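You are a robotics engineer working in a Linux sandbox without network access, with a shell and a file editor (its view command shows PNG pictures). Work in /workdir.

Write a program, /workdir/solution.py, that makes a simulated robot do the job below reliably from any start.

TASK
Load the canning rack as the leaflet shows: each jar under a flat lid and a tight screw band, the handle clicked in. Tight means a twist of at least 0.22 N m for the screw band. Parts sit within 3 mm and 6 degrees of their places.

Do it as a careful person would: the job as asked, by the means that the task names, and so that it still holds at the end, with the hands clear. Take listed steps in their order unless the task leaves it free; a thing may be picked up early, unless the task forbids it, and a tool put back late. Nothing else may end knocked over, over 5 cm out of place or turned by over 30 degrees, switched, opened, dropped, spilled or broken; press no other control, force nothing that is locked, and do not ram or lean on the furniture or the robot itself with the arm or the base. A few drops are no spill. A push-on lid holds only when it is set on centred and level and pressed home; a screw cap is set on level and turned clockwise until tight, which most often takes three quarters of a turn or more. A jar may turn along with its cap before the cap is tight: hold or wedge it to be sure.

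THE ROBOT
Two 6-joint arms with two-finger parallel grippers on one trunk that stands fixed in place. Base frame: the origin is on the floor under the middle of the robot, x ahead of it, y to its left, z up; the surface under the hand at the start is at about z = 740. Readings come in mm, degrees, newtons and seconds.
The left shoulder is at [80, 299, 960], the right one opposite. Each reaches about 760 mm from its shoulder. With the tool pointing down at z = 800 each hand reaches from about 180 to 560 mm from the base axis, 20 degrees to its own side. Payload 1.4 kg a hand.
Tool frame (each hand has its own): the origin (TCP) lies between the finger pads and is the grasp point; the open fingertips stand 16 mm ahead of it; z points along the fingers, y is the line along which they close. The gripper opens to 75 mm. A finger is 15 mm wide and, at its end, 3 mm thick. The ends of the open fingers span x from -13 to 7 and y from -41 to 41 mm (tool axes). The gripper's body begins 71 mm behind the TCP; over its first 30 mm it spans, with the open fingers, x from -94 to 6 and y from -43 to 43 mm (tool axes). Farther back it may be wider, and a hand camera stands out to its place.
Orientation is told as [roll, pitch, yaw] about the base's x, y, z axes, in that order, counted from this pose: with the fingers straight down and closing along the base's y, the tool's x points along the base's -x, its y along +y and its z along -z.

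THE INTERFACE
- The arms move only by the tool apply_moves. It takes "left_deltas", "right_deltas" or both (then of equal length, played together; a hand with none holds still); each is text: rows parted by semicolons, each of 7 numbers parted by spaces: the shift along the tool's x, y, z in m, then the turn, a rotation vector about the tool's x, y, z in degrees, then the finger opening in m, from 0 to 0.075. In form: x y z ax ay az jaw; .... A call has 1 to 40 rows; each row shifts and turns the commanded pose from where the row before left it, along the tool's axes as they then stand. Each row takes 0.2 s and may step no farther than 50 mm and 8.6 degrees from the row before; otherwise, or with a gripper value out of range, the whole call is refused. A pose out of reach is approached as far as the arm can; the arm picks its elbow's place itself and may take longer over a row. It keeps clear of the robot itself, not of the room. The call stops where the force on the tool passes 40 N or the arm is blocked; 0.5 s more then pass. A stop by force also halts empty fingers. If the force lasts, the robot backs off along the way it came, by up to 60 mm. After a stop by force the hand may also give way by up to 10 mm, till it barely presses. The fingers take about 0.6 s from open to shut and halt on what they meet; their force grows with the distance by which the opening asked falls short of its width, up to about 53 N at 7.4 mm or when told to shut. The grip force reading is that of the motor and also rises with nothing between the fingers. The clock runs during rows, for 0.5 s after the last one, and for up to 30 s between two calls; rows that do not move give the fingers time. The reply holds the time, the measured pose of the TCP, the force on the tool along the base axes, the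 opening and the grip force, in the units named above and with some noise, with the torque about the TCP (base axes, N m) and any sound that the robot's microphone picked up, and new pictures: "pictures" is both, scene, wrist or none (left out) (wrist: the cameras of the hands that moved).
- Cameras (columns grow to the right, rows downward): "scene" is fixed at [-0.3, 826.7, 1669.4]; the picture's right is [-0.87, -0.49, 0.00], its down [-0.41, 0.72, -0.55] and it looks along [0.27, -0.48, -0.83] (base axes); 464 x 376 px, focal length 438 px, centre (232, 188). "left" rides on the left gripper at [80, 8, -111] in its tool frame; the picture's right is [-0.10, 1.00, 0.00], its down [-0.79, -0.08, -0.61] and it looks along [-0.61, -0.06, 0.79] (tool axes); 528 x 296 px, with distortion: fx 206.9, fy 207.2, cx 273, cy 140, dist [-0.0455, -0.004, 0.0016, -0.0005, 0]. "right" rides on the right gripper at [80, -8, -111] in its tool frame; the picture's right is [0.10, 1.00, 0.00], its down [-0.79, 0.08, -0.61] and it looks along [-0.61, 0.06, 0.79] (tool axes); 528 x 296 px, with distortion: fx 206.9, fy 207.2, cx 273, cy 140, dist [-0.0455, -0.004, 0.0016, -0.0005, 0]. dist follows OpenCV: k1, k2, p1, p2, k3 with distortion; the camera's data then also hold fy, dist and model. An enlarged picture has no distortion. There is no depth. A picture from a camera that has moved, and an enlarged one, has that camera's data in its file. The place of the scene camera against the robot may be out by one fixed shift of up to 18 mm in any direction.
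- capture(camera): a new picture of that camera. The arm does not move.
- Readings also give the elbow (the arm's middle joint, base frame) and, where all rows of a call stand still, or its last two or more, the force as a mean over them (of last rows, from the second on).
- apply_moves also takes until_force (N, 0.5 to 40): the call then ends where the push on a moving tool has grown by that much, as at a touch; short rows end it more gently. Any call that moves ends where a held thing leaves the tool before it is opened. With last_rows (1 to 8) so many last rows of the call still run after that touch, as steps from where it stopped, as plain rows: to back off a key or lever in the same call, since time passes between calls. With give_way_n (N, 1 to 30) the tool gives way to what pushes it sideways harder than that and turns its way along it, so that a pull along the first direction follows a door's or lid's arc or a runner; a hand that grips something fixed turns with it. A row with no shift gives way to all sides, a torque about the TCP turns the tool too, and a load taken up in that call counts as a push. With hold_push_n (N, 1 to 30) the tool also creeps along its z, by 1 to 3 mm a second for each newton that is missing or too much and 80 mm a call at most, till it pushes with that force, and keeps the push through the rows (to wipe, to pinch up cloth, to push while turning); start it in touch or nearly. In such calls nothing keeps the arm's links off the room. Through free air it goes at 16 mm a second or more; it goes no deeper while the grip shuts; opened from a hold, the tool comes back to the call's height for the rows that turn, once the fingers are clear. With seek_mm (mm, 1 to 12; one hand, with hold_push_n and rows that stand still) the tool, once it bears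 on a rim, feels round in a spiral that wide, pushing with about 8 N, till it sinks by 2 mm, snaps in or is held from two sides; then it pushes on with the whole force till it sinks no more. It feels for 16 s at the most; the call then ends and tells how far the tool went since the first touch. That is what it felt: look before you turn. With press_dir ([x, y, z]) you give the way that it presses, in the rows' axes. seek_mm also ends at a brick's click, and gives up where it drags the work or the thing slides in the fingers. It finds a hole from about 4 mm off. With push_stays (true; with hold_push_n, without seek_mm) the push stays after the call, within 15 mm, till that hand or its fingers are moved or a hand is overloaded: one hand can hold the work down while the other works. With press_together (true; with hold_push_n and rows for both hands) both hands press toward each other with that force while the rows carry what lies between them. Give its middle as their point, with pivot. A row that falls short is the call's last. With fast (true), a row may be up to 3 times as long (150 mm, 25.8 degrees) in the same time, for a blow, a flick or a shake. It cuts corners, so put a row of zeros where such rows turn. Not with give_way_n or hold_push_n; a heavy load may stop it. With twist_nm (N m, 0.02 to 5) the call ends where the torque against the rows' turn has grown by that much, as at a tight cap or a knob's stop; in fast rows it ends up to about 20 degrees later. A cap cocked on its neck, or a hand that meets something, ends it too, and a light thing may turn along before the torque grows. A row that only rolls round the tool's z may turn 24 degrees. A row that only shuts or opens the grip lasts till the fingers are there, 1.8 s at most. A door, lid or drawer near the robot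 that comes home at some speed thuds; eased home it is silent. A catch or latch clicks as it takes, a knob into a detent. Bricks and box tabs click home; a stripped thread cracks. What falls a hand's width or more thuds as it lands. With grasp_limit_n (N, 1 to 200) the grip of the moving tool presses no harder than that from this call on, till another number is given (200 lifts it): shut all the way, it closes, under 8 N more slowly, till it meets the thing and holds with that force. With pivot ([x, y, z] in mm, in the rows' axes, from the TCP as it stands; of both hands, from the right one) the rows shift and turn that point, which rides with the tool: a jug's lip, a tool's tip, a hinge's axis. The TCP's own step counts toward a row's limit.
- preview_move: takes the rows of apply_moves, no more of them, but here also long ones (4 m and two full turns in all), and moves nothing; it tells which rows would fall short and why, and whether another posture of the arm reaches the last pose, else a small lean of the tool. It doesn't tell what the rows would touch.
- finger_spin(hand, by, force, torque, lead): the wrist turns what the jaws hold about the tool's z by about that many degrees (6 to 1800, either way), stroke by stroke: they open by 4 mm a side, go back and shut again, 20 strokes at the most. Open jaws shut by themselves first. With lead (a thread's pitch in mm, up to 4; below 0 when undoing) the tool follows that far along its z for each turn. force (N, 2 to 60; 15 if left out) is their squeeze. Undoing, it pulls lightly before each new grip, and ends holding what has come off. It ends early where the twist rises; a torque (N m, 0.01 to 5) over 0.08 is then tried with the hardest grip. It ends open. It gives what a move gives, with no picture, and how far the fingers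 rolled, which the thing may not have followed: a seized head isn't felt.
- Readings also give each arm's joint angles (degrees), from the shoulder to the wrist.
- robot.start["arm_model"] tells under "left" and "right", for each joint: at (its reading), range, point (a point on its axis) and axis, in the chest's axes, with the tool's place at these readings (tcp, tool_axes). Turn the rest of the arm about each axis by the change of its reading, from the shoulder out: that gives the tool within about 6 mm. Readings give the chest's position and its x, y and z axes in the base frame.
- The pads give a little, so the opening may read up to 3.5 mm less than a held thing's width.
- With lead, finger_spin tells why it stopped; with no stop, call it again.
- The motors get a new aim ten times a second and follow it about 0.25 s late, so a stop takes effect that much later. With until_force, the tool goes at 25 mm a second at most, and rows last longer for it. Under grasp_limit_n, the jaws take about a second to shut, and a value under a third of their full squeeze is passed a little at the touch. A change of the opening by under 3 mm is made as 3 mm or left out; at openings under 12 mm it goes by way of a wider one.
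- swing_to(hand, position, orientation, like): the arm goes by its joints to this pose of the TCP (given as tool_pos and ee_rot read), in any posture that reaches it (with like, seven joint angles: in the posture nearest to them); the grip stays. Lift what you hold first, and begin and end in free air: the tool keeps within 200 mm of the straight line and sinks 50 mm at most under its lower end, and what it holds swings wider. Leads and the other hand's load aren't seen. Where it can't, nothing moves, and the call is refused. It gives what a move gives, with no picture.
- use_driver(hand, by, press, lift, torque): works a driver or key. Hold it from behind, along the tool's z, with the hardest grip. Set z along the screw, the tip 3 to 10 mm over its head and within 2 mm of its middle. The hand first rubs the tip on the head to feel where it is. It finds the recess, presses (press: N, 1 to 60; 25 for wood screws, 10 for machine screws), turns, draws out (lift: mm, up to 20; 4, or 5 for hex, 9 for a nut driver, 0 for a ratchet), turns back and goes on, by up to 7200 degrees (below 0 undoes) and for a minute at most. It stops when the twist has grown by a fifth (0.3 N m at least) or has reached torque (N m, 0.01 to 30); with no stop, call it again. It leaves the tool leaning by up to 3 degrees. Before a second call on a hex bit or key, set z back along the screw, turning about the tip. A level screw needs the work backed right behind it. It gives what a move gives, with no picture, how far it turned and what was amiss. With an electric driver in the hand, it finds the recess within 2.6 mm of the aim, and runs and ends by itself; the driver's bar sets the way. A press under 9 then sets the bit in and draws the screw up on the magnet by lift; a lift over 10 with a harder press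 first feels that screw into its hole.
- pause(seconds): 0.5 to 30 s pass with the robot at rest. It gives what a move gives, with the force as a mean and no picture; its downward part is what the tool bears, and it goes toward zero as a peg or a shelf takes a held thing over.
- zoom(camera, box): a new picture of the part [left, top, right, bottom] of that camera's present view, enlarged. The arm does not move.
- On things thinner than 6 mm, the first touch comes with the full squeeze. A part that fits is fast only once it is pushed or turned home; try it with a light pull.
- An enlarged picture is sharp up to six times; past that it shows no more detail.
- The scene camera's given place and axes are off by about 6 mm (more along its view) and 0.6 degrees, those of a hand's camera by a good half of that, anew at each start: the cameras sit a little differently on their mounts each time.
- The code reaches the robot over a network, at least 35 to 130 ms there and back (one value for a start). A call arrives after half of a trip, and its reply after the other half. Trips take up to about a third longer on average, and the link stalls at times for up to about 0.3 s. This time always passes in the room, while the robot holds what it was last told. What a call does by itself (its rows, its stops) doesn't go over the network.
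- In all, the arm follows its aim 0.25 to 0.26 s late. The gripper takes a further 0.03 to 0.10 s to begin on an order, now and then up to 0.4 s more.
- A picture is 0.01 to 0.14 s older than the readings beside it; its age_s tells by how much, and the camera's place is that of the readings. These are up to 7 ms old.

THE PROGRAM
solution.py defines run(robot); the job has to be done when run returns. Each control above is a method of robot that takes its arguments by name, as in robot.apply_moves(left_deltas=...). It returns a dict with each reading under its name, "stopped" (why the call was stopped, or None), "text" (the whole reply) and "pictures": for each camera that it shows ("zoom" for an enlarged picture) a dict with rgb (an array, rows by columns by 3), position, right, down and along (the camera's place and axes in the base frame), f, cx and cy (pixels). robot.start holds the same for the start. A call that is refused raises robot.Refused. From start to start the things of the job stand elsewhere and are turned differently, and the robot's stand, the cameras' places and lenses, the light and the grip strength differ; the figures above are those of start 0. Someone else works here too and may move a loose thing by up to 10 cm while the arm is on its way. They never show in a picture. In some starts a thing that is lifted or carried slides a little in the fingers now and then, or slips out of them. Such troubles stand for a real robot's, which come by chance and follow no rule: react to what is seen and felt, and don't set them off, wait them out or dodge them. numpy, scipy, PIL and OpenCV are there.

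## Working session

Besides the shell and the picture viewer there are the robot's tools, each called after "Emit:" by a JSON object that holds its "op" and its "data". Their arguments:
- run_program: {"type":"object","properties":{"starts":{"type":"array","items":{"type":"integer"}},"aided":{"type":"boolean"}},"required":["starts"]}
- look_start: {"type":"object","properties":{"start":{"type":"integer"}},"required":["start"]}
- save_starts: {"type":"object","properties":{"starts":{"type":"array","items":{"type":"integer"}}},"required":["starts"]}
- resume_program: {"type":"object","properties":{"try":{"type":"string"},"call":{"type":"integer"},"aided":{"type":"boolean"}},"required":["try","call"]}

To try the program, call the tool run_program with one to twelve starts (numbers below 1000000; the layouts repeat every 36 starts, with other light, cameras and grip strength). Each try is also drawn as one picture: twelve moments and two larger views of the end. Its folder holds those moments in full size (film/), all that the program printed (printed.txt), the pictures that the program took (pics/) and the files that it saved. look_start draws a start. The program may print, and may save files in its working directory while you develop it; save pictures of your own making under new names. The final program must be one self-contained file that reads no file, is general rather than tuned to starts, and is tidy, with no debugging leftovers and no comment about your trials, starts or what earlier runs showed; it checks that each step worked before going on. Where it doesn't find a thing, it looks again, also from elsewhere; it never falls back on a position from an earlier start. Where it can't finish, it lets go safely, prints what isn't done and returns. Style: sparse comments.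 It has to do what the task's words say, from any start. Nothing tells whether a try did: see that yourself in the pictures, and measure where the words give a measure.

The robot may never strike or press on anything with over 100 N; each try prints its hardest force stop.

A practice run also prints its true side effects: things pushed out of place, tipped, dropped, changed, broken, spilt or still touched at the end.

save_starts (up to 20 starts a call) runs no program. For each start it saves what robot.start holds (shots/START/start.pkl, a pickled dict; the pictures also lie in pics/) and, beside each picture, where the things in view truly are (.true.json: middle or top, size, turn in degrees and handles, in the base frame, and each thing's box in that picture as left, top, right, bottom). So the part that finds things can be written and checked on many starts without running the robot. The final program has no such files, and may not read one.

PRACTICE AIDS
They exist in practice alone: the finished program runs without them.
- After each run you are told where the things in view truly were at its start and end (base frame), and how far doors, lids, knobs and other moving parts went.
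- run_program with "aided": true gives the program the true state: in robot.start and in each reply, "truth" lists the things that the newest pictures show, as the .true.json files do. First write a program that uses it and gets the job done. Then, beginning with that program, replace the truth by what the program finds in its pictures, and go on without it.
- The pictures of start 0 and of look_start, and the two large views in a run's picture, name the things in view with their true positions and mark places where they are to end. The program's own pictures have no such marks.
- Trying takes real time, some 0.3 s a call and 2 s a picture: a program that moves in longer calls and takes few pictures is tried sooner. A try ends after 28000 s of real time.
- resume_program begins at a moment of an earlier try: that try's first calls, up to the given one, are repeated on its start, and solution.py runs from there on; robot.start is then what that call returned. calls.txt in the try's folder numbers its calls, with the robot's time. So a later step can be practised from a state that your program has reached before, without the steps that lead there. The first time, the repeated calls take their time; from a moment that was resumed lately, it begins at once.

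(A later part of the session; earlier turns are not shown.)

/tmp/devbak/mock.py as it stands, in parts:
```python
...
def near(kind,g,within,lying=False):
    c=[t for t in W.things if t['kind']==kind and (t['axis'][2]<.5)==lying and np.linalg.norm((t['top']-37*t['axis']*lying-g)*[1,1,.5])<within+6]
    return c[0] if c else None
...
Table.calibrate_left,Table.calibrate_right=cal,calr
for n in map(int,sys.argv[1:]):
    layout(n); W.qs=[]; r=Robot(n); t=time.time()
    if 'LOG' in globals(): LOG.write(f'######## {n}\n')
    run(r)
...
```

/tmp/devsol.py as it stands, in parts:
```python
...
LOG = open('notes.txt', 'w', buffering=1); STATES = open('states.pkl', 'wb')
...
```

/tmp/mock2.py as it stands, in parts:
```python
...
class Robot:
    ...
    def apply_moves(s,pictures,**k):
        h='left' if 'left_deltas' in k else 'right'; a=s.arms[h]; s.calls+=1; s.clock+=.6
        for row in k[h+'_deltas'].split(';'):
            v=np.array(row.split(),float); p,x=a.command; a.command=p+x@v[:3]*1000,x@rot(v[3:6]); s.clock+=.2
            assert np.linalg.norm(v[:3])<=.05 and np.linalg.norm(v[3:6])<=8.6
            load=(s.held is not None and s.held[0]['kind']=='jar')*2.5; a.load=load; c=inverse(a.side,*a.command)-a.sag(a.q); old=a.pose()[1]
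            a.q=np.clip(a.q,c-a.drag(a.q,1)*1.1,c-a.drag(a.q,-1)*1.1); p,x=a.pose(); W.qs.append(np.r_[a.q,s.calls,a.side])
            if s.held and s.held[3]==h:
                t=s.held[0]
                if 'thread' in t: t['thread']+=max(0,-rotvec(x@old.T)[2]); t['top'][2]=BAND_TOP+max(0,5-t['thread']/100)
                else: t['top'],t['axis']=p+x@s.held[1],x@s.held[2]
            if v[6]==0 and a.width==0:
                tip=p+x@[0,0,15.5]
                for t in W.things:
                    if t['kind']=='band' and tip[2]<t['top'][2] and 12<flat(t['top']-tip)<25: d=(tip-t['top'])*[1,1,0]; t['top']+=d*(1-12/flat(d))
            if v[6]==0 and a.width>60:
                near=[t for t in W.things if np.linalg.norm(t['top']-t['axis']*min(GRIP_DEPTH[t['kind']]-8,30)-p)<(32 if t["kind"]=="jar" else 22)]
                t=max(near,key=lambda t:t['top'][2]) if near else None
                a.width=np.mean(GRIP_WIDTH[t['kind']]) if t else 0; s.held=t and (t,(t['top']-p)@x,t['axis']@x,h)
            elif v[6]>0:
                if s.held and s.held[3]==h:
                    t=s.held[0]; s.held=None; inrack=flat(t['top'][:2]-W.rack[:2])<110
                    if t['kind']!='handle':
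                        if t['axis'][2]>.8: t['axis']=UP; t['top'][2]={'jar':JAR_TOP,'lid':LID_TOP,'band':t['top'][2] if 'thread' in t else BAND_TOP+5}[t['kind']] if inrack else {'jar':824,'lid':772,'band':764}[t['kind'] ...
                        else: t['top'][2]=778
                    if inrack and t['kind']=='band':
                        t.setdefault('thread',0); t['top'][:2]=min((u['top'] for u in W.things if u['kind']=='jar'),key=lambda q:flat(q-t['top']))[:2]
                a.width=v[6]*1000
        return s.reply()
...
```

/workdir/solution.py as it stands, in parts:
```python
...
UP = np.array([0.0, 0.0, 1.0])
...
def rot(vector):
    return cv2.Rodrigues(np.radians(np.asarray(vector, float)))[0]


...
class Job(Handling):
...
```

```bash
cd /workdir/dev; python3 - <<'E'
s=open('mock.py').read()
patch='''
_loc=Job.locate; _id=identify; C=dict(cock=0,hang=0)
def loc(self,arm,kind,guess,within=16,depth=6.0,axis=UP):
    if kind=='band' and within==10 and C['cock'] in (0,12):
        t=near('band',guess,10)
        if t and t.get('thread')==0:
            t['axis']=rot([0,-9,0])@UP; del t['thread']; C['cock']+=1; print('cock',t['top'])
    elif kind=='band' and within==10: C['cock']+=1
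    return _loc(self,arm,kind,guess,within,depth,axis)
Job.locate=loc
_oj=Job.over_jar; _jh=Job.jar_hangs
def oj(self,k,below):
    global identify
    if below=='lid':
        C['hang']+=1
        if C['hang']==3:
            identify=lambda *a: None
            try: return _oj(self,k,below)
            finally: identify=_id
    return _oj(self,k,below)
def jh(self,view): print('hangs?',_jh(self,view)); return True
Job.over_jar=oj; Job.jar_hangs=jh
'''
s=s.replace("for n in map(int,sys.argv[1:]):\n",patch+"for n in map(int,sys.argv[1:]):\n    C.update(cock=0,hang=0)\n")
open('/tmp/mock2.py','w').write(s)
E
(SOL=/workdir/solution.py MD=/tmp/mockA timeout 200 python3 /tmp/mock2.py 18 2 > /tmp/ma.txt 2>&1 &  SOL=/workdir/solution.py MD=/tmp/mockB timeout 200 python3 /tmp/mock2.py 26 0 > /tmp/mb.txt 2>&1; wait); cat /tmp/ma.txt /tmp/mb.txt | cut -c1-200
```

```text
cock [616.34435394 253.47203624 831.        ]
Setback: the band lay cocked on its jar.
hangs? False
Setback: the jar does not go into its ring.
Setback: no jar is to be seen.
Setback: no jar is to be seen.
Setback: no jar is to be seen.
Setback: no jar is to be seen.
Setback: no jar is to be seen.
Setback: no jar is to be seen.
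Setback: no jar is to be seen.
Not done, as no jar is to be seen. Still left: 1 jars to load, 1 lids to set on, 5 bands to screw tight, the handle to click in.
18 clock 1022 calls 568 cpu 23 in rack [6, 6, 1, 0] elbow [-15.   4. 138.  10. 125.  47. 104.   1.] 32.0
cock [656.5129763  221.46843314 831.        ]
Setback: the band lay cocked on its jar.
hangs? False
Setback: the jar does not go into its ring.
Setback: no jar is to be seen.
Setback: no jar is to be seen.
Setback: no jar is to be seen.
Setback: no jar is to be seen.
Setback: no jar is to be seen.
Setback: no jar is to be seen.
Setback: no jar is to be seen.
Not done, as no jar is to be seen. Still left: 1 jars to load, 1 lids to set on, 5 bands to screw tight, the handle to click in.
2 clock 1032 calls 587 cpu 15 in rack [6, 6, 1, 0] elbow [  8.  -5. 132.  14.  90.  -0.  21.   1.] 18.0
cock [553.01626759  97.33040471 831.        ]
Setback: the band lay cocked on its jar.
hangs? False
Setback: the jar does not go into its ring.
Setback: no jar is to be seen.
Setback: no jar is to be seen.
Setback: no jar is to be seen.
Setback: no jar is to be seen.
Setback: no jar is to be seen.
Setback: no jar is to be seen.
Setback: no jar is to be seen.
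Not done, as no jar is to be seen. Still left: 1 jars to load, 1 lids to set on, 5 bands to screw tight, the handle to click in.
26 clock 999 calls 555 cpu 14 in rack [6, 6, 1, 0] elbow [  9.  23. 124.  22.  90.   0. 163.  -1.] 34.0
cock [478.97330121 250.02323065 831.        ]
Setback: the band lay cocked on its jar.
hangs? False
Setback: the jar does not go into its ring.
Setback: no jar is to be seen.
Setback: no jar is to be seen.
Setback: no jar is to be seen.
Setback: no jar is to be seen.
Setback: no jar is to be seen.
Setback: no jar is to be seen.
Setback: no jar is to be seen.
Not done, as no jar is to be seen. Still left: 1 jars to load, 1 lids to set on, 5 bands to screw tight, the handle to click in.
0 clock 936 calls 510 cpu 18 in rack [6, 6, 1, 0] elbow [-12.  13. 139.  -8.  90.  -0.  54.   1.] 43.0
```

```bash
cd /workdir/dev; python3 - <<'E'
s=open('/tmp/mock2.py').read()
s=s.replace("load=(s.held is not None and s.held[0]['kind']=='jar')*2.5","load=(s.held is not None and (s.held[0]['kind']=='jar' or s.held[0].get('heavy',False)))*2.5")
s=s.replace("print('hangs?',_jh(self,view)); return True","print('hangs?',_jh(self,view)); self.left.robot.held[0]['heavy']=True; return True")
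s=s.replace("t=s.held[0]; s.held=None;","t=s.held[0]; t['heavy']=False; s.held=None;")
open('/tmp/mock2.py','w').write(s)
E
(SOL=/workdir/solution.py MD=/tmp/mockA timeout 200 python3 /tmp/mock2.py 18 2 > /tmp/ma.txt 2>&1 &  SOL=/workdir/solution.py MD=/tmp/mockB timeout 200 python3 /tmp/mock2.py 26 0 > /tmp/mb.txt 2>&1; wait); cat /tmp/ma.txt /tmp/mb.txt | cut -c1-200 | uniq -c
```

```text
      1 cock [616.34435394 253.47203624 831.        ]
      1 Setback: the band lay cocked on its jar.
      1 hangs? False
      1 Setback: a jar came up with its band and was put back.
      1 cock [566.46940103 323.24243852 831.        ]
      1 Setback: the band lay cocked on its jar.
      5 Setback: the handle does not go into its socket.
      1 Done: six jars stand in the rack under lids and tight bands, and the handle has clicked in.
      1 18 clock 1194 calls 662 cpu 23 in rack [6, 6, 6, 1] elbow [ 13.  -9. 141.   7.  83.  62. 505.   1.] 32.0
      1 cock [656.5129763  221.46843314 831.        ]
      1 Setback: the band lay cocked on its jar.
      1 hangs? False
      1 Setback: a jar came up with its band and was put back.
      1 cock [587.73079055 171.40904055 831.        ]
      1 Setback: the band lay cocked on its jar.
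      5 Setback: the handle does not go into its socket.
      1 Done: six jars stand in the rack under lids and tight bands, and the handle has clicked in.
      1 2 clock 1163 calls 670 cpu 14 in rack [6, 6, 6, 1] elbow [  8.  -5. 132.  14.  90.  -0.  21.   1.] 18.0
      1 cock [553.01626759  97.33040471 831.        ]
      1 Setback: the band lay cocked on its jar.
      1 hangs? False
      1 Setback: a jar came up with its band and was put back.
      1 cock [477.63445355 224.46189102 831.        ]
      1 Setback: the band lay cocked on its jar.
      1 Done: six jars stand in the rack under lids and tight bands, and the handle has clicked in.
      1 26 clock 1124 calls 590 cpu 19 in rack [6, 6, 6, 1] elbow [ 24.  25. 142. -31.  76. -14. 518.  -1.] 34.0
      1 cock [478.97330121 250.02323065 831.        ]
      1 Setback: the band lay cocked on its jar.
      1 hangs? False
      1 Setback: a jar came up with its band and was put back.
      1 cock [400.85784273 375.35078967 831.        ]
      1 Setback: the band lay cocked on its jar.
      1 Done: six jars stand in the rack under lids and tight bands, and the handle has clicked in.
      1 0 clock 967 calls 498 cpu 15 in rack [6, 6, 6, 1] elbow [-12.  13. 139.  -8.  90.  -0.  54.   1.] 43.0
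```

```bash
cd /workdir/dev; python3 final.py; cp ../solution.py old/final_B.py; mkdir -p old/s042; cp m_*.py old/s042/; grep -c "#D\|LOG\|self.log" ../solution.py; python3 -m py_compile ../solution.py && echo ok; diff old/final_A.py old/final_B.py | grep -c '^[<>]'
```

```text
2038 lines; longest 139
0
ok
57
```

Emit:
{"op": "run_program", "data": {"starts": [72,77,79,80,81,82,83,85,87,91,92,93]}}

```text
start 72: the program ran to its end; ended at 1140 s after 743 calls; force stops 0; side effects: none; picture: runs/042_start72/film.png
truly, at the start (base frame, mm): canning rack middle [404.0, 290.0, 759.0], turned -88.0 degrees; filled jelly jar middle [263.0, 700.0, 787.0], turned 48.0 degrees; flat jar lid middle [268.0, 80.0, 770.0], turned 180.0 degrees; filled jelly jar middle [273.0, 593.0, 787.0], turned -126.0 degrees; flat jar lid middle [268.0, -10.0, 770.0], turned 180.0 degrees; filled jelly jar middle [296.0, 498.0, 787.0], turned -10.0 degrees; flat jar lid middle [268.0, -100.0, 770.0], turned 180.0 degrees; filled jelly jar middle [403.0, 739.0, 787.0], turned 65.0 degrees; flat jar lid middle [352.0, 80.0, 770.0], turned 180.0 degrees; filled jelly jar middle [418.0, 624.0, 787.0], turned -91.0 degrees; flat jar lid middle [352.0, -10.0, 770.0], turned 180.0 degrees; filled jelly jar middle [380.0, 511.0, 787.0], turned 74.0 degrees; flat jar lid middle [352.0, -100.0, 770.0], turned 180.0 degrees; screw band middle [436.0, 80.0, 757.0], turned 180.0 degrees; screw band middle [357.0, 28.0, 757.0], turned 122.0 degrees; screw band middle [393.0, -95.0, 757.0], turned -131.0 degrees
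truly, at the end (base frame, mm): canning rack middle [403.0, 290.0, 759.0], turned -88.0 degrees; filled jelly jar middle [407.0, 207.0, 784.0], turned 69.0 degrees; flat jar lid middle [330.0, 246.0, 821.0], turned -36.0 degrees; filled jelly jar middle [330.0, 246.0, 784.0], turned -81.0 degrees; flat jar lid middle [407.0, 207.0, 821.0], turned -42.0 degrees; filled jelly jar middle [328.0, 332.0, 784.0], turned 74.0 degrees; flat jar lid middle [476.0, 251.0, 821.0], turned -15.0 degrees; filled jelly jar middle [477.0, 251.0, 784.0], turned 117.0 degrees; flat jar lid middle [399.0, 376.0, 821.0], turned -22.0 degrees; filled jelly jar middle [474.0, 334.0, 784.0], turned -6.0 degrees; flat jar lid middle [474.0, 334.0, 821.0], turned 39.0 degrees; filled jelly jar middle [399.0, 376.0, 784.0], turned 146.0 degrees; flat jar lid middle [328.0, 332.0, 821.0], turned -62.0 degrees; screw band middle [407.0, 207.0, 818.0], turned -75.0 degrees; screw band middle [399.0, 376.0, 818.0], turned -65.0 degrees; screw band middle [474.0, 334.0, 818.0], turned 22.0 degrees
Done: six jars stand in the rack under lids and tight bands, and the handle has clicked in.

start 77: the program ran to its end; ended at 1184 s after 807 calls; force stops 0; side effects: none; picture: runs/042_start77/film.png
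truly, at the start (base frame, mm): canning rack middle [461.0, 199.0, 759.0], turned -88.0 degrees; filled jelly jar middle [250.0, 624.0, 787.0], turned -56.0 degrees; flat jar lid middle [263.0, -25.0, 770.0], turned 179.0 degrees; filled jelly jar middle [277.0, 516.0, 787.0], turned -18.0 degrees; flat jar lid middle [262.0, -115.0, 770.0], turned 179.0 degrees; filled jelly jar middle [288.0, 422.0, 787.0], turned -81.0 degrees; flat jar lid middle [261.0, -205.0, 770.0], turned 179.0 degrees; filled jelly jar middle [371.0, 639.0, 787.0], turned -3.0 degrees; flat jar lid middle [347.0, -26.0, 770.0], turned 179.0 degrees; filled jelly jar middle [371.0, 560.0, 787.0], turned -75.0 degrees; flat jar lid middle [346.0, -116.0, 770.0], turned 179.0 degrees; filled jelly jar middle [431.0, 396.0, 787.0], turned 79.0 degrees; flat jar lid middle [345.0, -206.0, 770.0], turned 179.0 degrees; screw band middle [428.0, 12.0, 757.0], turned 76.0 degrees; screw band middle [261.0, -153.0, 757.0], turned 99.0 degrees; screw band middle [404.0, -92.0, 757.0], turned 118.0 degrees
truly, at the end (base frame, mm): canning rack middle [461.0, 199.0, 759.0], turned -88.0 degrees; filled jelly jar middle [457.0, 286.0, 784.0], turned -17.0 degrees; flat jar lid middle [457.0, 285.0, 821.0], turned -26.0 degrees; filled jelly jar middle [388.0, 155.0, 784.0], turned -6.0 degrees; flat jar lid middle [384.0, 240.0, 821.0], turned -6.0 degrees; filled jelly jar middle [384.0, 240.0, 784.0], turned 2.0 degrees; flat jar lid middle [388.0, 155.0, 821.0], turned -57.0 degrees; filled jelly jar middle [535.0, 158.0, 784.0], turned 60.0 degrees; flat jar lid middle [463.0, 115.0, 821.0], turned -53.0 degrees; filled jelly jar middle [534.0, 246.0, 784.0], turned -6.0 degrees; flat jar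 lid middle [533.0, 247.0, 821.0], turned -49.0 degrees; filled jelly jar middle [464.0, 115.0, 784.0], turned -140.0 degrees; flat jar lid middle [535.0, 158.0, 821.0], turned -10.0 degrees; screw band middle [534.0, 246.0, 818.0], turned 124.0 degrees; screw band middle [384.0, 240.0, 818.0], turned -91.0 degrees; screw band middle [535.0, 158.0, 818.0], turned -180.0 degrees
Done: six jars stand in the rack under lids and tight bands, and the handle has clicked in.

start 79: the program ran to its end; ended at 1251 s after 862 calls; force stops 0; side effects: none; picture: runs/042_start79/film.png
truly, at the start (base frame, mm): canning rack middle [531.0, 248.0, 759.0], turned 7.0 degrees; filled jelly jar middle [340.0, 646.0, 787.0], turned 35.0 degrees; flat jar lid middle [368.0, 30.0, 770.0], turned 180.0 degrees; filled jelly jar middle [354.0, 547.0, 787.0], turned 80.0 degrees; flat jar lid middle [368.0, -60.0, 770.0], turned 180.0 degrees; filled jelly jar middle [578.0, 674.0, 787.0], turned -116.0 degrees; flat jar lid middle [368.0, -150.0, 770.0], turned 180.0 degrees; filled jelly jar middle [440.0, 683.0, 787.0], turned -59.0 degrees; flat jar lid middle [452.0, 30.0, 770.0], turned 180.0 degrees; filled jelly jar middle [394.0, 451.0, 787.0], turned -154.0 degrees; flat jar lid middle [452.0, -60.0, 770.0], turned 180.0 degrees; filled jelly jar middle [484.0, 537.0, 787.0], turned -119.0 degrees; flat jar lid middle [452.0, -150.0, 770.0], turned 180.0 degrees; screw band middle [546.0, 13.0, 757.0], turned 80.0 degrees; screw band middle [551.0, -107.0, 757.0], turned 7.0 degrees; screw band middle [458.0, -98.0, 757.0], turned 31.0 degrees
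truly, at the end (base frame, mm): canning rack middle [531.0, 248.0, 759.0], turned 7.0 degrees; filled jelly jar middle [498.0, 171.0, 784.0], turned 79.0 degrees; flat jar lid middle [446.0, 240.0, 821.0], turned -32.0 degrees; filled jelly jar middle [481.0, 318.0, 784.0], turned 137.0 degrees; flat jar lid middle [481.0, 318.0, 821.0], turned -34.0 degrees; filled jelly jar middle [616.0, 256.0, 784.0], turned 74.0 degrees; flat jar lid middle [582.0, 179.0, 821.0], turned 71.0 degrees; filled jelly jar middle [582.0, 178.0, 784.0], turned 90.0 degrees; flat jar lid middle [498.0, 171.0, 821.0], turned -44.0 degrees; filled jelly jar middle [446.0, 240.0, 784.0], turned -86.0 degrees; flat jar lid middle [563.0, 328.0, 821.0], turned -57.0 degrees; filled jelly jar middle [563.0, 328.0, 784.0], turned -109.0 degrees; flat jar lid middle [616.0, 256.0, 821.0], turned 106.0 degrees; screw band middle [616.0, 256.0, 818.0], turned -33.0 degrees; screw band middle [563.0, 328.0, 818.0], turned 102.0 degrees; screw band middle [582.0, 178.0, 818.0], turned -99.0 degrees
Setback: the left arm stopped: stopped in row 4 (left hand): the arm was blocked; the commanded pose is now the measured one.
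Done: six jars stand in the rack under lids and tight bands, and the handle has clicked in.

start 80: the program ran to its end; ended at 1378 s after 961 calls; force stops 0; side effects: none; picture: runs/042_start80/film.png
truly, at the start (base frame, mm): canning rack middle [479.0, 287.0, 759.0], turned 90.0 degrees; filled jelly jar middle [370.0, 701.0, 787.0], turned -107.0 degrees; flat jar lid middle [348.0, 73.0, 770.0], turned -180.0 degrees; filled jelly jar middle [355.0, 585.0, 787.0], turned 71.0 degrees; flat jar lid middle [348.0, -17.0, 770.0], turned -180.0 degrees; filled jelly jar middle [354.0, 487.0, 787.0], turned -61.0 degrees; flat jar lid middle [349.0, -107.0, 770.0], turned -180.0 degrees; filled jelly jar middle [574.0, 695.0, 787.0], turned -98.0 degrees; flat jar lid middle [432.0, 73.0, 770.0], turned -180.0 degrees; filled jelly jar middle [545.0, 591.0, 787.0], turned -151.0 degrees; flat jar lid middle [432.0, -17.0, 770.0], turned -180.0 degrees; filled jelly jar middle [448.0, 533.0, 787.0], turned 26.0 degrees; flat jar lid middle [433.0, -107.0, 770.0], turned -180.0 degrees; screw band middle [531.0, -101.0, 757.0], turned 52.0 degrees; screw band middle [516.0, -16.0, 757.0], turned -180.0 degrees; screw band middle [387.0, -23.0, 757.0], turned -139.0 degrees
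truly, at the end (base frame, mm): canning rack middle [478.0, 287.0, 759.0], turned 90.0 degrees; filled jelly jar middle [478.0, 204.0, 784.0], turned -70.0 degrees; flat jar lid middle [403.0, 329.0, 821.0], turned -26.0 degrees; filled jelly jar middle [403.0, 246.0, 784.0], turned 135.0 degrees; flat jar lid middle [404.0, 246.0, 821.0], turned -56.0 degrees; filled jelly jar middle [403.0, 329.0, 784.0], turned 23.0 degrees; flat jar lid middle [552.0, 331.0, 821.0], turned -14.0 degrees; filled jelly jar middle [553.0, 246.0, 784.0], turned -8.0 degrees; flat jar lid middle [477.0, 374.0, 821.0], turned -45.0 degrees; filled jelly jar middle [552.0, 331.0, 784.0], turned -70.0 degrees; flat jar lid middle [478.0, 204.0, 821.0], turned -73.0 degrees; filled jelly jar middle [477.0, 373.0, 784.0], turned 99.0 degrees; flat jar lid middle [553.0, 246.0, 821.0], turned -22.0 degrees; screw band middle [553.0, 246.0, 818.0], turned -163.0 degrees; screw band middle [552.0, 331.0, 818.0], turned -42.0 degrees; screw band middle [478.0, 204.0, 818.0], turned -25.0 degrees
Setback: the left arm stopped: stopped in row 4 (left hand): the arm was blocked; the commanded pose is now the measured one.
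Setback: the left arm stopped: stopped in row 4 (left hand): the arm was blocked; the commanded pose is now the measured one.
Setback: the left arm stopped: stopped in row 4 (left hand): the arm was blocked; the commanded pose is now the measured one.
Done: six jars stand in the rack under lids and tight bands, and the handle has clicked in.

start 81: the program ran to its end; ended at 1087 s after 747 calls; force stops 0; side effects: none; picture: runs/042_start81/film.png
truly, at the start (base frame, mm): canning rack middle [435.0, 257.0, 759.0], turned 88.0 degrees; filled jelly jar middle [362.0, 687.0, 787.0], turned -71.0 degrees; flat jar lid middle [312.0, 36.0, 770.0], turned 176.0 degrees; filled jelly jar middle [324.0, 588.0, 787.0], turned 58.0 degrees; flat jar lid middle [306.0, -54.0, 770.0], turned 176.0 degrees; filled jelly jar middle [327.0, 456.0, 787.0], turned 58.0 degrees; flat jar lid middle [301.0, -144.0, 770.0], turned 176.0 degrees; filled jelly jar middle [514.0, 659.0, 787.0], turned 54.0 degrees; flat jar lid middle [396.0, 30.0, 770.0], turned 176.0 degrees; filled jelly jar middle [506.0, 549.0, 787.0], turned 19.0 degrees; flat jar lid middle [390.0, -60.0, 770.0], turned 176.0 degrees; filled jelly jar middle [440.0, 460.0, 787.0], turned 70.0 degrees; flat jar lid middle [384.0, -149.0, 770.0], turned 176.0 degrees; screw band middle [480.0, 25.0, 757.0], turned 176.0 degrees; screw band middle [474.0, -65.0, 757.0], turned 176.0 degrees; screw band middle [342.0, -145.0, 757.0], turned 173.0 degrees
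truly, at the end (base frame, mm): canning rack middle [434.0, 257.0, 759.0], turned 88.0 degrees; filled jelly jar middle [432.0, 173.0, 784.0], turned -28.0 degrees; flat jar lid middle [360.0, 302.0, 821.0], turned -16.0 degrees; filled jelly jar middle [360.0, 218.0, 784.0], turned 118.0 degrees; flat jar lid middle [437.0, 344.0, 821.0], turned -10.0 degrees; filled jelly jar middle [360.0, 302.0, 784.0], turned 150.0 degrees; flat jar lid middle [510.0, 296.0, 821.0], turned -70.0 degrees; filled jelly jar middle [508.0, 212.0, 784.0], turned 119.0 degrees; flat jar lid middle [359.0, 219.0, 821.0], turned -38.0 degrees; filled jelly jar middle [510.0, 295.0, 784.0], turned 90.0 degrees; flat jar lid middle [432.0, 173.0, 821.0], turned -42.0 degrees; filled jelly jar middle [437.0, 344.0, 784.0], turned 166.0 degrees; flat jar lid middle [508.0, 212.0, 821.0], turned -45.0 degrees; screw band middle [437.0, 344.0, 818.0], turned -37.0 degrees; screw band middle [510.0, 295.0, 818.0], turned -50.0 degrees; screw band middle [432.0, 173.0, 818.0], turned -68.0 degrees
Done: six jars stand in the rack under lids and tight bands, and the handle has clicked in.

start 82: the program ran to its end; ended at 1258 s after 845 calls; force stops 0; side effects: none; picture: runs/042_start82/film.png
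truly, at the start (base frame, mm): canning rack middle [452.0, 184.0, 759.0], turned 7.0 degrees; filled jelly jar middle [247.0, 592.0, 787.0], turned -50.0 degrees; flat jar lid middle [268.0, -20.0, 770.0], turned 180.0 degrees; filled jelly jar middle [464.0, 596.0, 787.0], turned -87.0 degrees; flat jar lid middle [268.0, -110.0, 770.0], turned 180.0 degrees; filled jelly jar middle [282.0, 399.0, 787.0], turned -79.0 degrees; flat jar lid middle [268.0, -200.0, 770.0], turned 180.0 degrees; filled jelly jar middle [377.0, 686.0, 767.0], turned -174.0 degrees; flat jar lid middle [352.0, -20.0, 770.0], turned 180.0 degrees; filled jelly jar middle [412.0, 500.0, 787.0], turned 7.0 degrees; flat jar lid middle [352.0, -110.0, 770.0], turned 180.0 degrees; filled jelly jar middle [382.0, 401.0, 787.0], turned 71.0 degrees; flat jar lid middle [352.0, -200.0, 770.0], turned 180.0 degrees; screw band middle [410.0, -12.0, 757.0], turned 37.0 degrees; screw band middle [436.0, -110.0, 757.0], turned 180.0 degrees; screw band middle [436.0, -200.0, 757.0], turned 180.0 degrees
truly, at the end (base frame, mm): canning rack middle [452.0, 184.0, 759.0], turned 7.0 degrees; filled jelly jar middle [484.0, 264.0, 784.0], turned -3.0 degrees; flat jar lid middle [399.0, 252.0, 821.0], turned -22.0 degrees; filled jelly jar middle [538.0, 196.0, 784.0], turned -26.0 degrees; flat jar lid middle [485.0, 263.0, 821.0], turned -12.0 degrees; filled jelly jar middle [399.0, 252.0, 784.0], turned -5.0 degrees; flat jar lid middle [367.0, 175.0, 821.0], turned -27.0 degrees; filled jelly jar middle [367.0, 175.0, 784.0], turned 76.0 degrees; flat jar lid middle [421.0, 107.0, 821.0], turned -62.0 degrees; filled jelly jar middle [504.0, 114.0, 784.0], turned 84.0 degrees; flat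 jar lid middle [504.0, 115.0, 821.0], turned -19.0 degrees; filled jelly jar middle [421.0, 107.0, 784.0], turned 139.0 degrees; flat jar lid middle [538.0, 196.0, 821.0], turned -35.0 degrees; screw band middle [484.0, 264.0, 818.0], turned 179.0 degrees; screw band middle [504.0, 114.0, 818.0], turned -32.0 degrees; screw band middle [538.0, 196.0, 818.0], turned -39.0 degrees
Done: six jars stand in the rack under lids and tight bands, and the handle has clicked in.

start 83: the program ran to its end; ended at 1200 s after 787 calls; force stops 0; side effects: none; picture: runs/042_start83/film.png
truly, at the start (base frame, mm): canning rack middle [397.0, 315.0, 759.0], turned -87.0 degrees; filled jelly jar middle [258.0, 728.0, 787.0], turned 145.0 degrees; flat jar lid middle [271.0, 91.0, 770.0], turned 179.0 degrees; filled jelly jar middle [247.0, 607.0, 787.0], turned -119.0 degrees; flat jar lid middle [268.0, 1.0, 770.0], turned 179.0 degrees; filled jelly jar middle [300.0, 512.0, 787.0], turned -77.0 degrees; flat jar lid middle [266.0, -89.0, 770.0], turned 179.0 degrees; filled jelly jar middle [426.0, 707.0, 787.0], turned 159.0 degrees; flat jar lid middle [355.0, 89.0, 770.0], turned 179.0 degrees; filled jelly jar middle [395.0, 607.0, 787.0], turned 23.0 degrees; flat jar lid middle [352.0, -1.0, 770.0], turned 179.0 degrees; filled jelly jar middle [399.0, 517.0, 787.0], turned 73.0 degrees; flat jar lid middle [350.0, -91.0, 770.0], turned 179.0 degrees; screw band middle [439.0, 87.0, 757.0], turned 179.0 degrees; screw band middle [398.0, -10.0, 757.0], turned -74.0 degrees; screw band middle [434.0, -93.0, 757.0], turned 179.0 degrees
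truly, at the end (base frame, mm): canning rack middle [396.0, 315.0, 759.0], turned -87.0 degrees; filled jelly jar middle [466.0, 361.0, 784.0], turned -159.0 degrees; flat jar lid middle [319.0, 352.0, 821.0], turned -1.0 degrees; filled jelly jar middle [324.0, 270.0, 784.0], turned -64.0 degrees; flat jar lid middle [324.0, 270.0, 821.0], turned -17.0 degrees; filled jelly jar middle [319.0, 353.0, 784.0], turned 3.0 degrees; flat jar lid middle [465.0, 361.0, 821.0], turned 0.0 degrees; filled jelly jar middle [471.0, 278.0, 784.0], turned -143.0 degrees; flat jar lid middle [392.0, 398.0, 821.0], turned -47.0 degrees; filled jelly jar middle [402.0, 230.0, 784.0], turned 87.0 degrees; flat jar lid middle [402.0, 230.0, 821.0], turned -45.0 degrees; filled jelly jar middle [392.0, 398.0, 784.0], turned 141.0 degrees; flat jar lid middle [472.0, 278.0, 821.0], turned -23.0 degrees; screw band middle [392.0, 398.0, 818.0], turned -60.0 degrees; screw band middle [402.0, 230.0, 818.0], turned 65.0 degrees; screw band middle [471.0, 278.0, 818.0], turned -36.0 degrees
Done: six jars stand in the rack under lids and tight bands, and the handle has clicked in.

start 85: the program ran to its end; ended at 1123 s after 776 calls; force stops 0; side effects: none; picture: runs/042_start85/film.png
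truly, at the start (base frame, mm): canning rack middle [343.0, 194.0, 759.0], turned 165.0 degrees; filled jelly jar middle [261.0, 614.0, 787.0], turned -80.0 degrees; flat jar lid middle [268.0, -20.0, 770.0], turned 180.0 degrees; filled jelly jar middle [263.0, 503.0, 787.0], turned 156.0 degrees; flat jar lid middle [268.0, -110.0, 770.0], turned 180.0 degrees; filled jelly jar middle [306.0, 413.0, 787.0], turned -78.0 degrees; flat jar lid middle [268.0, -200.0, 770.0], turned 180.0 degrees; filled jelly jar middle [369.0, 593.0, 787.0], turned 128.0 degrees; flat jar lid middle [352.0, -20.0, 770.0], turned 180.0 degrees; filled jelly jar middle [403.0, 507.0, 787.0], turned 22.0 degrees; flat jar lid middle [352.0, -110.0, 770.0], turned 180.0 degrees; filled jelly jar middle [406.0, 417.0, 787.0], turned 72.0 degrees; flat jar lid middle [352.0, -200.0, 770.0], turned 180.0 degrees; screw band middle [276.0, -154.0, 757.0], turned 117.0 degrees; screw band middle [411.0, -132.0, 757.0], turned -26.0 degrees; screw band middle [401.0, -18.0, 757.0], turned 12.0 degrees
truly, at the end (base frame, mm): canning rack middle [343.0, 194.0, 759.0], turned 165.0 degrees; filled jelly jar middle [403.0, 256.0, 784.0], turned -33.0 degrees; flat jar lid middle [320.0, 278.0, 821.0], turned -18.0 degrees; filled jelly jar middle [320.0, 278.0, 784.0], turned -141.0 degrees; flat jar lid middle [403.0, 255.0, 821.0], turned -15.0 degrees; filled jelly jar middle [262.0, 218.0, 784.0], turned -57.0 degrees; flat jar lid middle [261.0, 218.0, 821.0], turned 38.0 degrees; filled jelly jar middle [423.0, 172.0, 784.0], turned 177.0 degrees; flat jar lid middle [284.0, 135.0, 821.0], turned -98.0 degrees; filled jelly jar middle [364.0, 114.0, 784.0], turned 63.0 degrees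; flat jar lid middle [364.0, 114.0, 821.0], turned -55.0 degrees; filled jelly jar middle [283.0, 135.0, 784.0], turned 118.0 degrees; flat jar lid middle [423.0, 172.0, 821.0], turned -28.0 degrees; screw band middle [262.0, 218.0, 818.0], turned -52.0 degrees; screw band middle [423.0, 172.0, 818.0], turned 111.0 degrees; screw band middle [364.0, 114.0, 818.0], turned 119.0 degrees
Done: six jars stand in the rack under lids and tight bands, and the handle has clicked in.

start 87: the program ran to its end; ended at 1291 s after 868 calls; force stops 0; side effects: none; picture: runs/042_start87/film.png
truly, at the start (base frame, mm): canning rack middle [458.0, 197.0, 759.0], turned 6.0 degrees; filled jelly jar middle [269.0, 611.0, 787.0], turned -172.0 degrees; flat jar lid middle [268.0, -20.0, 770.0], turned 180.0 degrees; filled jelly jar middle [260.0, 507.0, 787.0], turned -167.0 degrees; flat jar lid middle [268.0, -110.0, 770.0], turned 180.0 degrees; filled jelly jar middle [287.0, 396.0, 787.0], turned -107.0 degrees; flat jar lid middle [268.0, -200.0, 770.0], turned 180.0 degrees; filled jelly jar middle [408.0, 590.0, 787.0], turned -30.0 degrees; flat jar lid middle [352.0, -20.0, 770.0], turned 180.0 degrees; filled jelly jar middle [408.0, 500.0, 787.0], turned 20.0 degrees; flat jar lid middle [352.0, -110.0, 770.0], turned 180.0 degrees; filled jelly jar middle [407.0, 410.0, 787.0], turned 70.0 degrees; flat jar lid middle [352.0, -200.0, 770.0], turned 180.0 degrees; screw band middle [459.0, -6.0, 757.0], turned -46.0 degrees; screw band middle [403.0, -110.0, 757.0], turned -43.0 degrees; screw band middle [406.0, -220.0, 757.0], turned 23.0 degrees
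truly, at the end (base frame, mm): canning rack middle [458.0, 197.0, 759.0], turned 6.0 degrees; filled jelly jar middle [492.0, 277.0, 784.0], turned -106.0 degrees; flat jar lid middle [405.0, 266.0, 821.0], turned -13.0 degrees; filled jelly jar middle [406.0, 266.0, 784.0], turned -100.0 degrees; flat jar lid middle [492.0, 277.0, 821.0], turned -12.0 degrees; filled jelly jar middle [373.0, 190.0, 784.0], turned -38.0 degrees; flat jar lid middle [373.0, 189.0, 821.0], turned -30.0 degrees; filled jelly jar middle [544.0, 207.0, 784.0], turned 28.0 degrees; flat jar lid middle [425.0, 120.0, 821.0], turned -48.0 degrees; filled jelly jar middle [508.0, 127.0, 784.0], turned 89.0 degrees; flat jar lid middle [508.0, 127.0, 821.0], turned -57.0 degrees; filled jelly jar middle [425.0, 121.0, 784.0], turned 137.0 degrees; flat jar lid middle [544.0, 207.0, 821.0], turned -40.0 degrees; screw band middle [492.0, 277.0, 818.0], turned 91.0 degrees; screw band middle [508.0, 127.0, 818.0], turned 82.0 degrees; screw band middle [425.0, 121.0, 818.0], turned 127.0 degrees
Setback: the left arm stopped: stopped in row 5 (left hand): the held thing left the tool; the commanded pose is now the measured one.
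Done: six jars stand in the rack under lids and tight bands, and the handle has clicked in.

start 91: the program ran to its end; ended at 1034 s after 701 calls; force stops 0; side effects: none; picture: runs/042_start91/film.png
truly, at the start (base frame, mm): canning rack middle [415.0, 295.0, 759.0], turned -90.0 degrees; filled jelly jar middle [310.0, 721.0, 787.0], turned 158.0 degrees; flat jar lid middle [268.0, 80.0, 770.0], turned 180.0 degrees; filled jelly jar middle [299.0, 600.0, 787.0], turned 138.0 degrees; flat jar lid middle [268.0, -10.0, 770.0], turned 180.0 degrees; filled jelly jar middle [317.0, 509.0, 787.0], turned -86.0 degrees; flat jar lid middle [268.0, -100.0, 770.0], turned 180.0 degrees; filled jelly jar middle [402.0, 704.0, 787.0], turned -89.0 degrees; flat jar lid middle [352.0, 80.0, 770.0], turned 180.0 degrees; filled jelly jar middle [426.0, 589.0, 787.0], turned 14.0 degrees; flat jar lid middle [352.0, -10.0, 770.0], turned 180.0 degrees; filled jelly jar middle [417.0, 499.0, 787.0], turned 64.0 degrees; flat jar lid middle [352.0, -100.0, 770.0], turned 180.0 degrees; screw band middle [434.0, 118.0, 757.0], turned -138.0 degrees; screw band middle [343.0, 128.0, 757.0], turned 89.0 degrees; screw band middle [401.0, -102.0, 757.0], turned 179.0 degrees
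truly, at the end (base frame, mm): canning rack middle [415.0, 295.0, 759.0], turned -90.0 degrees; filled jelly jar middle [489.0, 336.0, 784.0], turned -136.0 degrees; flat jar lid middle [340.0, 337.0, 821.0], turned -9.0 degrees; filled jelly jar middle [340.0, 253.0, 784.0], turned -161.0 degrees; flat jar lid middle [414.0, 382.0, 821.0], turned 5.0 degrees; filled jelly jar middle [339.0, 337.0, 784.0], turned 2.0 degrees; flat jar lid middle [489.0, 336.0, 821.0], turned 7.0 degrees; filled jelly jar middle [490.0, 252.0, 784.0], turned -22.0 degrees; flat jar lid middle [339.0, 254.0, 821.0], turned -17.0 degrees; filled jelly jar middle [416.0, 211.0, 784.0], turned 64.0 degrees; flat jar lid middle [416.0, 211.0, 821.0], turned -46.0 degrees; filled jelly jar middle [414.0, 381.0, 784.0], turned 165.0 degrees; flat jar lid middle [490.0, 252.0, 821.0], turned -41.0 degrees; screw band middle [414.0, 381.0, 818.0], turned 23.0 degrees; screw band middle [340.0, 253.0, 818.0], turned -121.0 degrees; screw band middle [416.0, 211.0, 818.0], turned -50.0 degrees
Done: six jars stand in the rack under lids and tight bands, and the handle has clicked in.

start 92: the program ran to its end; ended at 1612 s after 1181 calls; force stops 0; side effects: none; picture: runs/042_start92/film.png
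truly, at the start (base frame, mm): canning rack middle [420.0, 295.0, 759.0], turned -177.0 degrees; filled jelly jar middle [318.0, 721.0, 787.0], turned 79.0 degrees; flat jar lid middle [318.0, 80.0, 770.0], turned 180.0 degrees; filled jelly jar middle [352.0, 607.0, 787.0], turned -133.0 degrees; flat jar lid middle [318.0, -10.0, 770.0], turned 180.0 degrees; filled jelly jar middle [352.0, 502.0, 787.0], turned 40.0 degrees; flat jar lid middle [318.0, -100.0, 770.0], turned 180.0 degrees; filled jelly jar middle [483.0, 712.0, 787.0], turned -170.0 degrees; flat jar lid middle [402.0, 80.0, 770.0], turned 180.0 degrees; filled jelly jar middle [452.0, 602.0, 787.0], turned 17.0 degrees; flat jar lid middle [402.0, -10.0, 770.0], turned 180.0 degrees; filled jelly jar middle [471.0, 487.0, 787.0], turned -58.0 degrees; flat jar lid middle [402.0, -100.0, 770.0], turned 180.0 degrees; screw band middle [466.0, 90.0, 757.0], turned 20.0 degrees; screw band middle [486.0, -10.0, 757.0], turned 180.0 degrees; screw band middle [486.0, -100.0, 757.0], turned 180.0 degrees
truly, at the end (base frame, mm): canning rack middle [419.0, 295.0, 759.0], turned -177.0 degrees; filled jelly jar middle [458.0, 372.0, 784.0], turned 122.0 degrees; flat jar lid middle [335.0, 292.0, 821.0], turned -34.0 degrees; filled jelly jar middle [371.0, 367.0, 784.0], turned -56.0 degrees; flat jar lid middle [371.0, 367.0, 821.0], turned -7.0 degrees; filled jelly jar middle [335.0, 292.0, 784.0], turned 98.0 degrees; flat jar lid middle [465.0, 225.0, 821.0], turned -29.0 degrees; filled jelly jar middle [504.0, 298.0, 784.0], turned -101.0 degrees; flat jar lid middle [382.0, 220.0, 821.0], turned -59.0 degrees; filled jelly jar middle [465.0, 226.0, 784.0], turned 10.0 degrees; flat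 jar lid middle [458.0, 372.0, 821.0], turned -38.0 degrees; filled jelly jar middle [382.0, 220.0, 784.0], turned 25.0 degrees; flat jar lid middle [504.0, 299.0, 821.0], turned -20.0 degrees; screw band middle [382.0, 220.0, 818.0], turned 129.0 degrees; screw band middle [458.0, 372.0, 818.0], turned -50.0 degrees; screw band middle [465.0, 226.0, 818.0], turned -47.0 degrees
Setback: the fingers do not get round the jar.
Setback: the fingers do not get round the jar.
Setback: the fingers do not get round the jar.
Setback: the fingers do not get round the jar.
Setback: the fingers do not get round the jar.
Setback: the handle does not go into its socket.
Done: six jars stand in the rack under lids and tight bands, and the handle has clicked in.

start 93: the program ran to its end; ended at 1584 s after 1065 calls; force stops 0; side effects: none; picture: runs/042_start93/film.png
truly, at the start (base frame, mm): canning rack middle [488.0, 188.0, 759.0], turned -171.0 degrees; filled jelly jar middle [428.0, 623.0, 787.0], turned -58.0 degrees; flat jar lid middle [347.0, -30.0, 770.0], turned -178.0 degrees; filled jelly jar middle [415.0, 505.0, 787.0], turned -130.0 degrees; flat jar lid middle [350.0, -120.0, 770.0], turned -178.0 degrees; filled jelly jar middle [364.0, 398.0, 787.0], turned -166.0 degrees; flat jar lid middle [353.0, -210.0, 770.0], turned -178.0 degrees; filled jelly jar middle [595.0, 603.0, 787.0], turned 134.0 degrees; flat jar lid middle [431.0, -27.0, 770.0], turned -178.0 degrees; filled jelly jar middle [515.0, 505.0, 787.0], turned 20.0 degrees; flat jar lid middle [434.0, -117.0, 770.0], turned -178.0 degrees; filled jelly jar middle [515.0, 415.0, 787.0], turned 70.0 degrees; flat jar lid middle [437.0, -207.0, 770.0], turned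 -178.0 degrees; screw band middle [515.0, -24.0, 757.0], turned -178.0 degrees; screw band middle [499.0, -101.0, 757.0], turned 156.0 degrees; screw band middle [390.0, -29.0, 757.0], turned 121.0 degrees
truly, at the end (base frame, mm): canning rack middle [487.0, 189.0, 759.0], turned -171.0 degrees; filled jelly jar middle [542.0, 124.0, 784.0], turned 84.0 degrees; flat jar lid middle [457.0, 111.0, 821.0], turned -93.0 degrees; filled jelly jar middle [457.0, 111.0, 784.0], turned -78.0 degrees; flat jar lid middle [542.0, 124.0, 821.0], turned 59.0 degrees; filled jelly jar middle [434.0, 257.0, 784.0], turned -87.0 degrees; flat jar lid middle [572.0, 200.0, 821.0], turned -36.0 degrees; filled jelly jar middle [404.0, 177.0, 784.0], turned -177.0 degrees; flat jar lid middle [519.0, 269.0, 821.0], turned -44.0 degrees; filled jelly jar middle [572.0, 200.0, 784.0], turned 79.0 degrees; flat jar lid middle [403.0, 178.0, 821.0], turned -47.0 degrees; filled jelly jar middle [519.0, 270.0, 784.0], turned 150.0 degrees; flat jar lid middle [434.0, 257.0, 821.0], turned -48.0 degrees; screw band middle [542.0, 124.0, 818.0], turned 32.0 degrees; screw band middle [572.0, 200.0, 818.0], turned -84.0 degrees; screw band middle [519.0, 270.0, 818.0], turned -34.0 degrees
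Setback: the left arm stopped: stopped in row 1 (left hand): the held thing left the tool; the commanded pose is now the measured one.
Setback: the left arm stopped: stopped in row 4 (left hand): the arm was blocked; the commanded pose is now the measured one.
Done: six jars stand in the rack under lids and tight bands, and the handle has clicked in.
```

```bash
cd /workdir/runs; ls 042_start72/film; python3 - <<'E'
import cv2,glob,numpy as np
print(cv2.imread('042_start72/film.png').shape)
for f in sorted(glob.glob('042_start72/film/*.png')): print(f,cv2.imread(f).shape)
E
```

```text
00_0s.png
01_38s.png
02_88s.png
03_133s.png
04_190s.png
05_264s.png
06_408s.png
07_563s.png
08_694s.png
09_811s.png
10_1001s.png
11_1140s.png
(1000, 1280, 3)
042_start72/film/00_0s.png (400, 640, 3)
042_start72/film/01_38s.png (400, 640, 3)
042_start72/film/02_88s.png (400, 640, 3)
042_start72/film/03_133s.png (400, 640, 3)
042_start72/film/04_190s.png (400, 640, 3)
042_start72/film/05_264s.png (400, 640, 3)
042_start72/film/06_408s.png (400, 640, 3)
042_start72/film/07_563s.png (400, 640, 3)
042_start72/film/08_694s.png (400, 640, 3)
042_start72/film/09_811s.png (400, 640, 3)
042_start72/film/10_1001s.png (400, 640, 3)
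042_start72/film/11_1140s.png (400, 640, 3)
```

View /workdir/runs/042_start92/film.png

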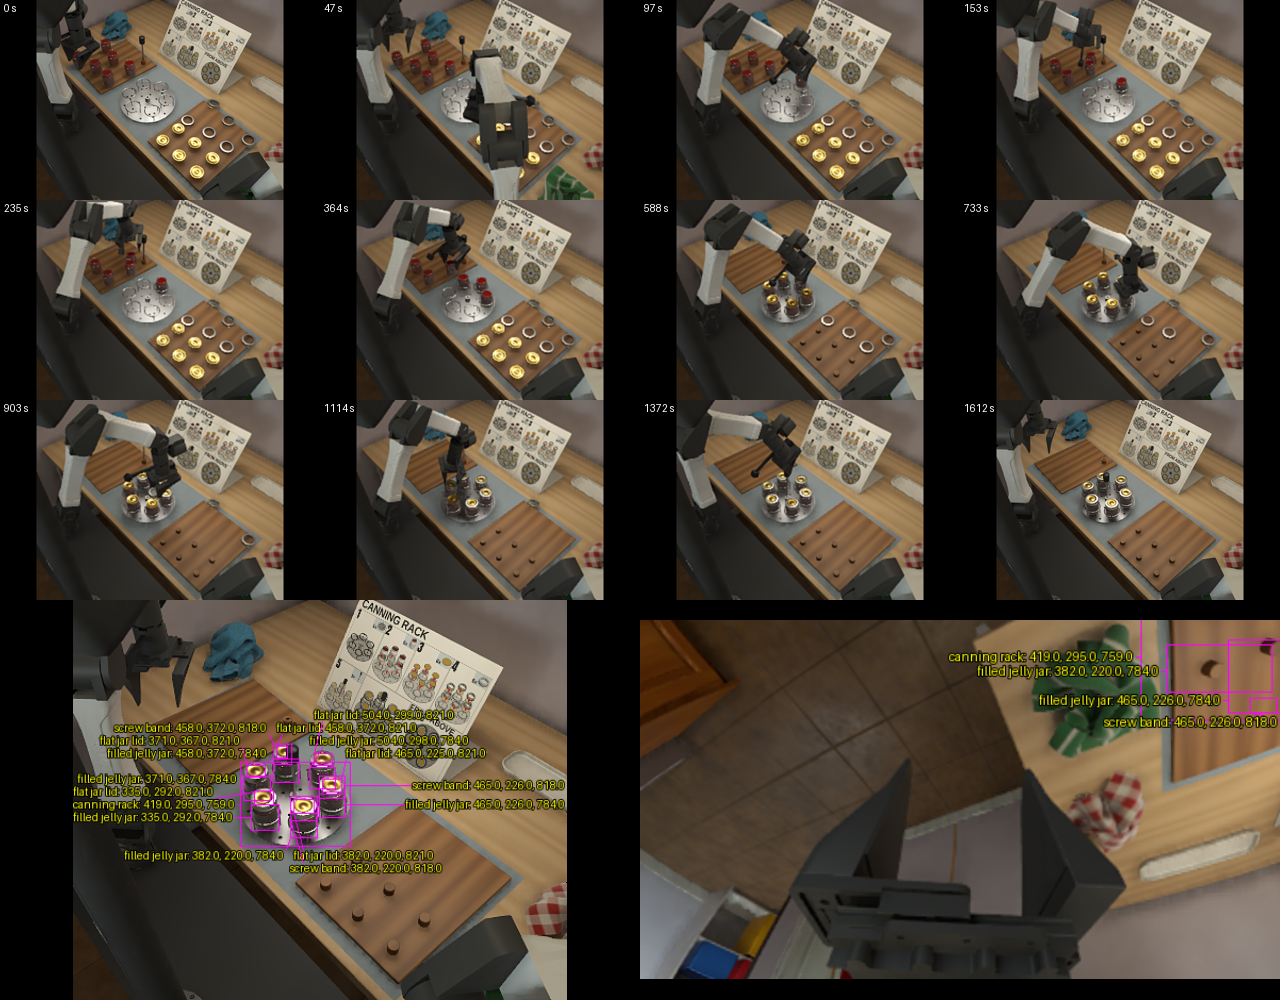

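```bash
cd /workdir/runs; python3 - <<'E'
import cv2,glob,numpy as np
ims=[]
for s in (72,77,79,80,81,82,83,85,87,91,92,93):
    im=cv2.imread(sorted(glob.glob(f'042_start{s}/film/*.png'))[-1])
    h=cv2.cvtColor(im,cv2.COLOR_BGR2HSV); m=((h[...,0]>18)&(h[...,0]<34)&(h[...,1]>110)&(h[...,2]>200))
    d=cv2.blur(m.astype(np.float32),(91,91)); d=cv2.GaussianBlur(d,(0,0),8); y,x=np.unravel_index(d.argmax(),d.shape)
    x=int(np.clip(x,80,560)); y=int(np.clip(y+5,75,325))
    c=cv2.resize(im[y-75:y+75,x-80:x+80],None,fx=2.8,fy=2.8,interpolation=cv2.INTER_CUBIC); cv2.putText(c,str(s),(6,26),0,.9,(255,255,0),2); ims.append(c)
cv2.imwrite('/tmp/ends.png',np.vstack([np.hstack(ims[i:i+4]) for i in range(0,12,4)]))
E
for s in 79 80 93; do echo $s; tail -3 042_start$s/printed.txt | cut -c1-100; done; cmp /workdir/solution.py 042_start93/solution.py && echo same
```

```text
79
Setback: the left arm stopped: stopped in row 4 (left hand): the arm was blocked; the commanded pose
Done: six jars stand in the rack under lids and tight bands, and the handle has clicked in.
80
Setback: the left arm stopped: stopped in row 4 (left hand): the arm was blocked; the commanded pose
Setback: the left arm stopped: stopped in row 4 (left hand): the arm was blocked; the commanded pose
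Done: six jars stand in the rack under lids and tight bands, and the handle has clicked in.
93
Setback: the left arm stopped: stopped in row 1 (left hand): the held thing left the tool; the comma
Setback: the left arm stopped: stopped in row 4 (left hand): the arm was blocked; the commanded pose
Done: six jars stand in the rack under lids and tight bands, and the handle has clicked in.
same
```

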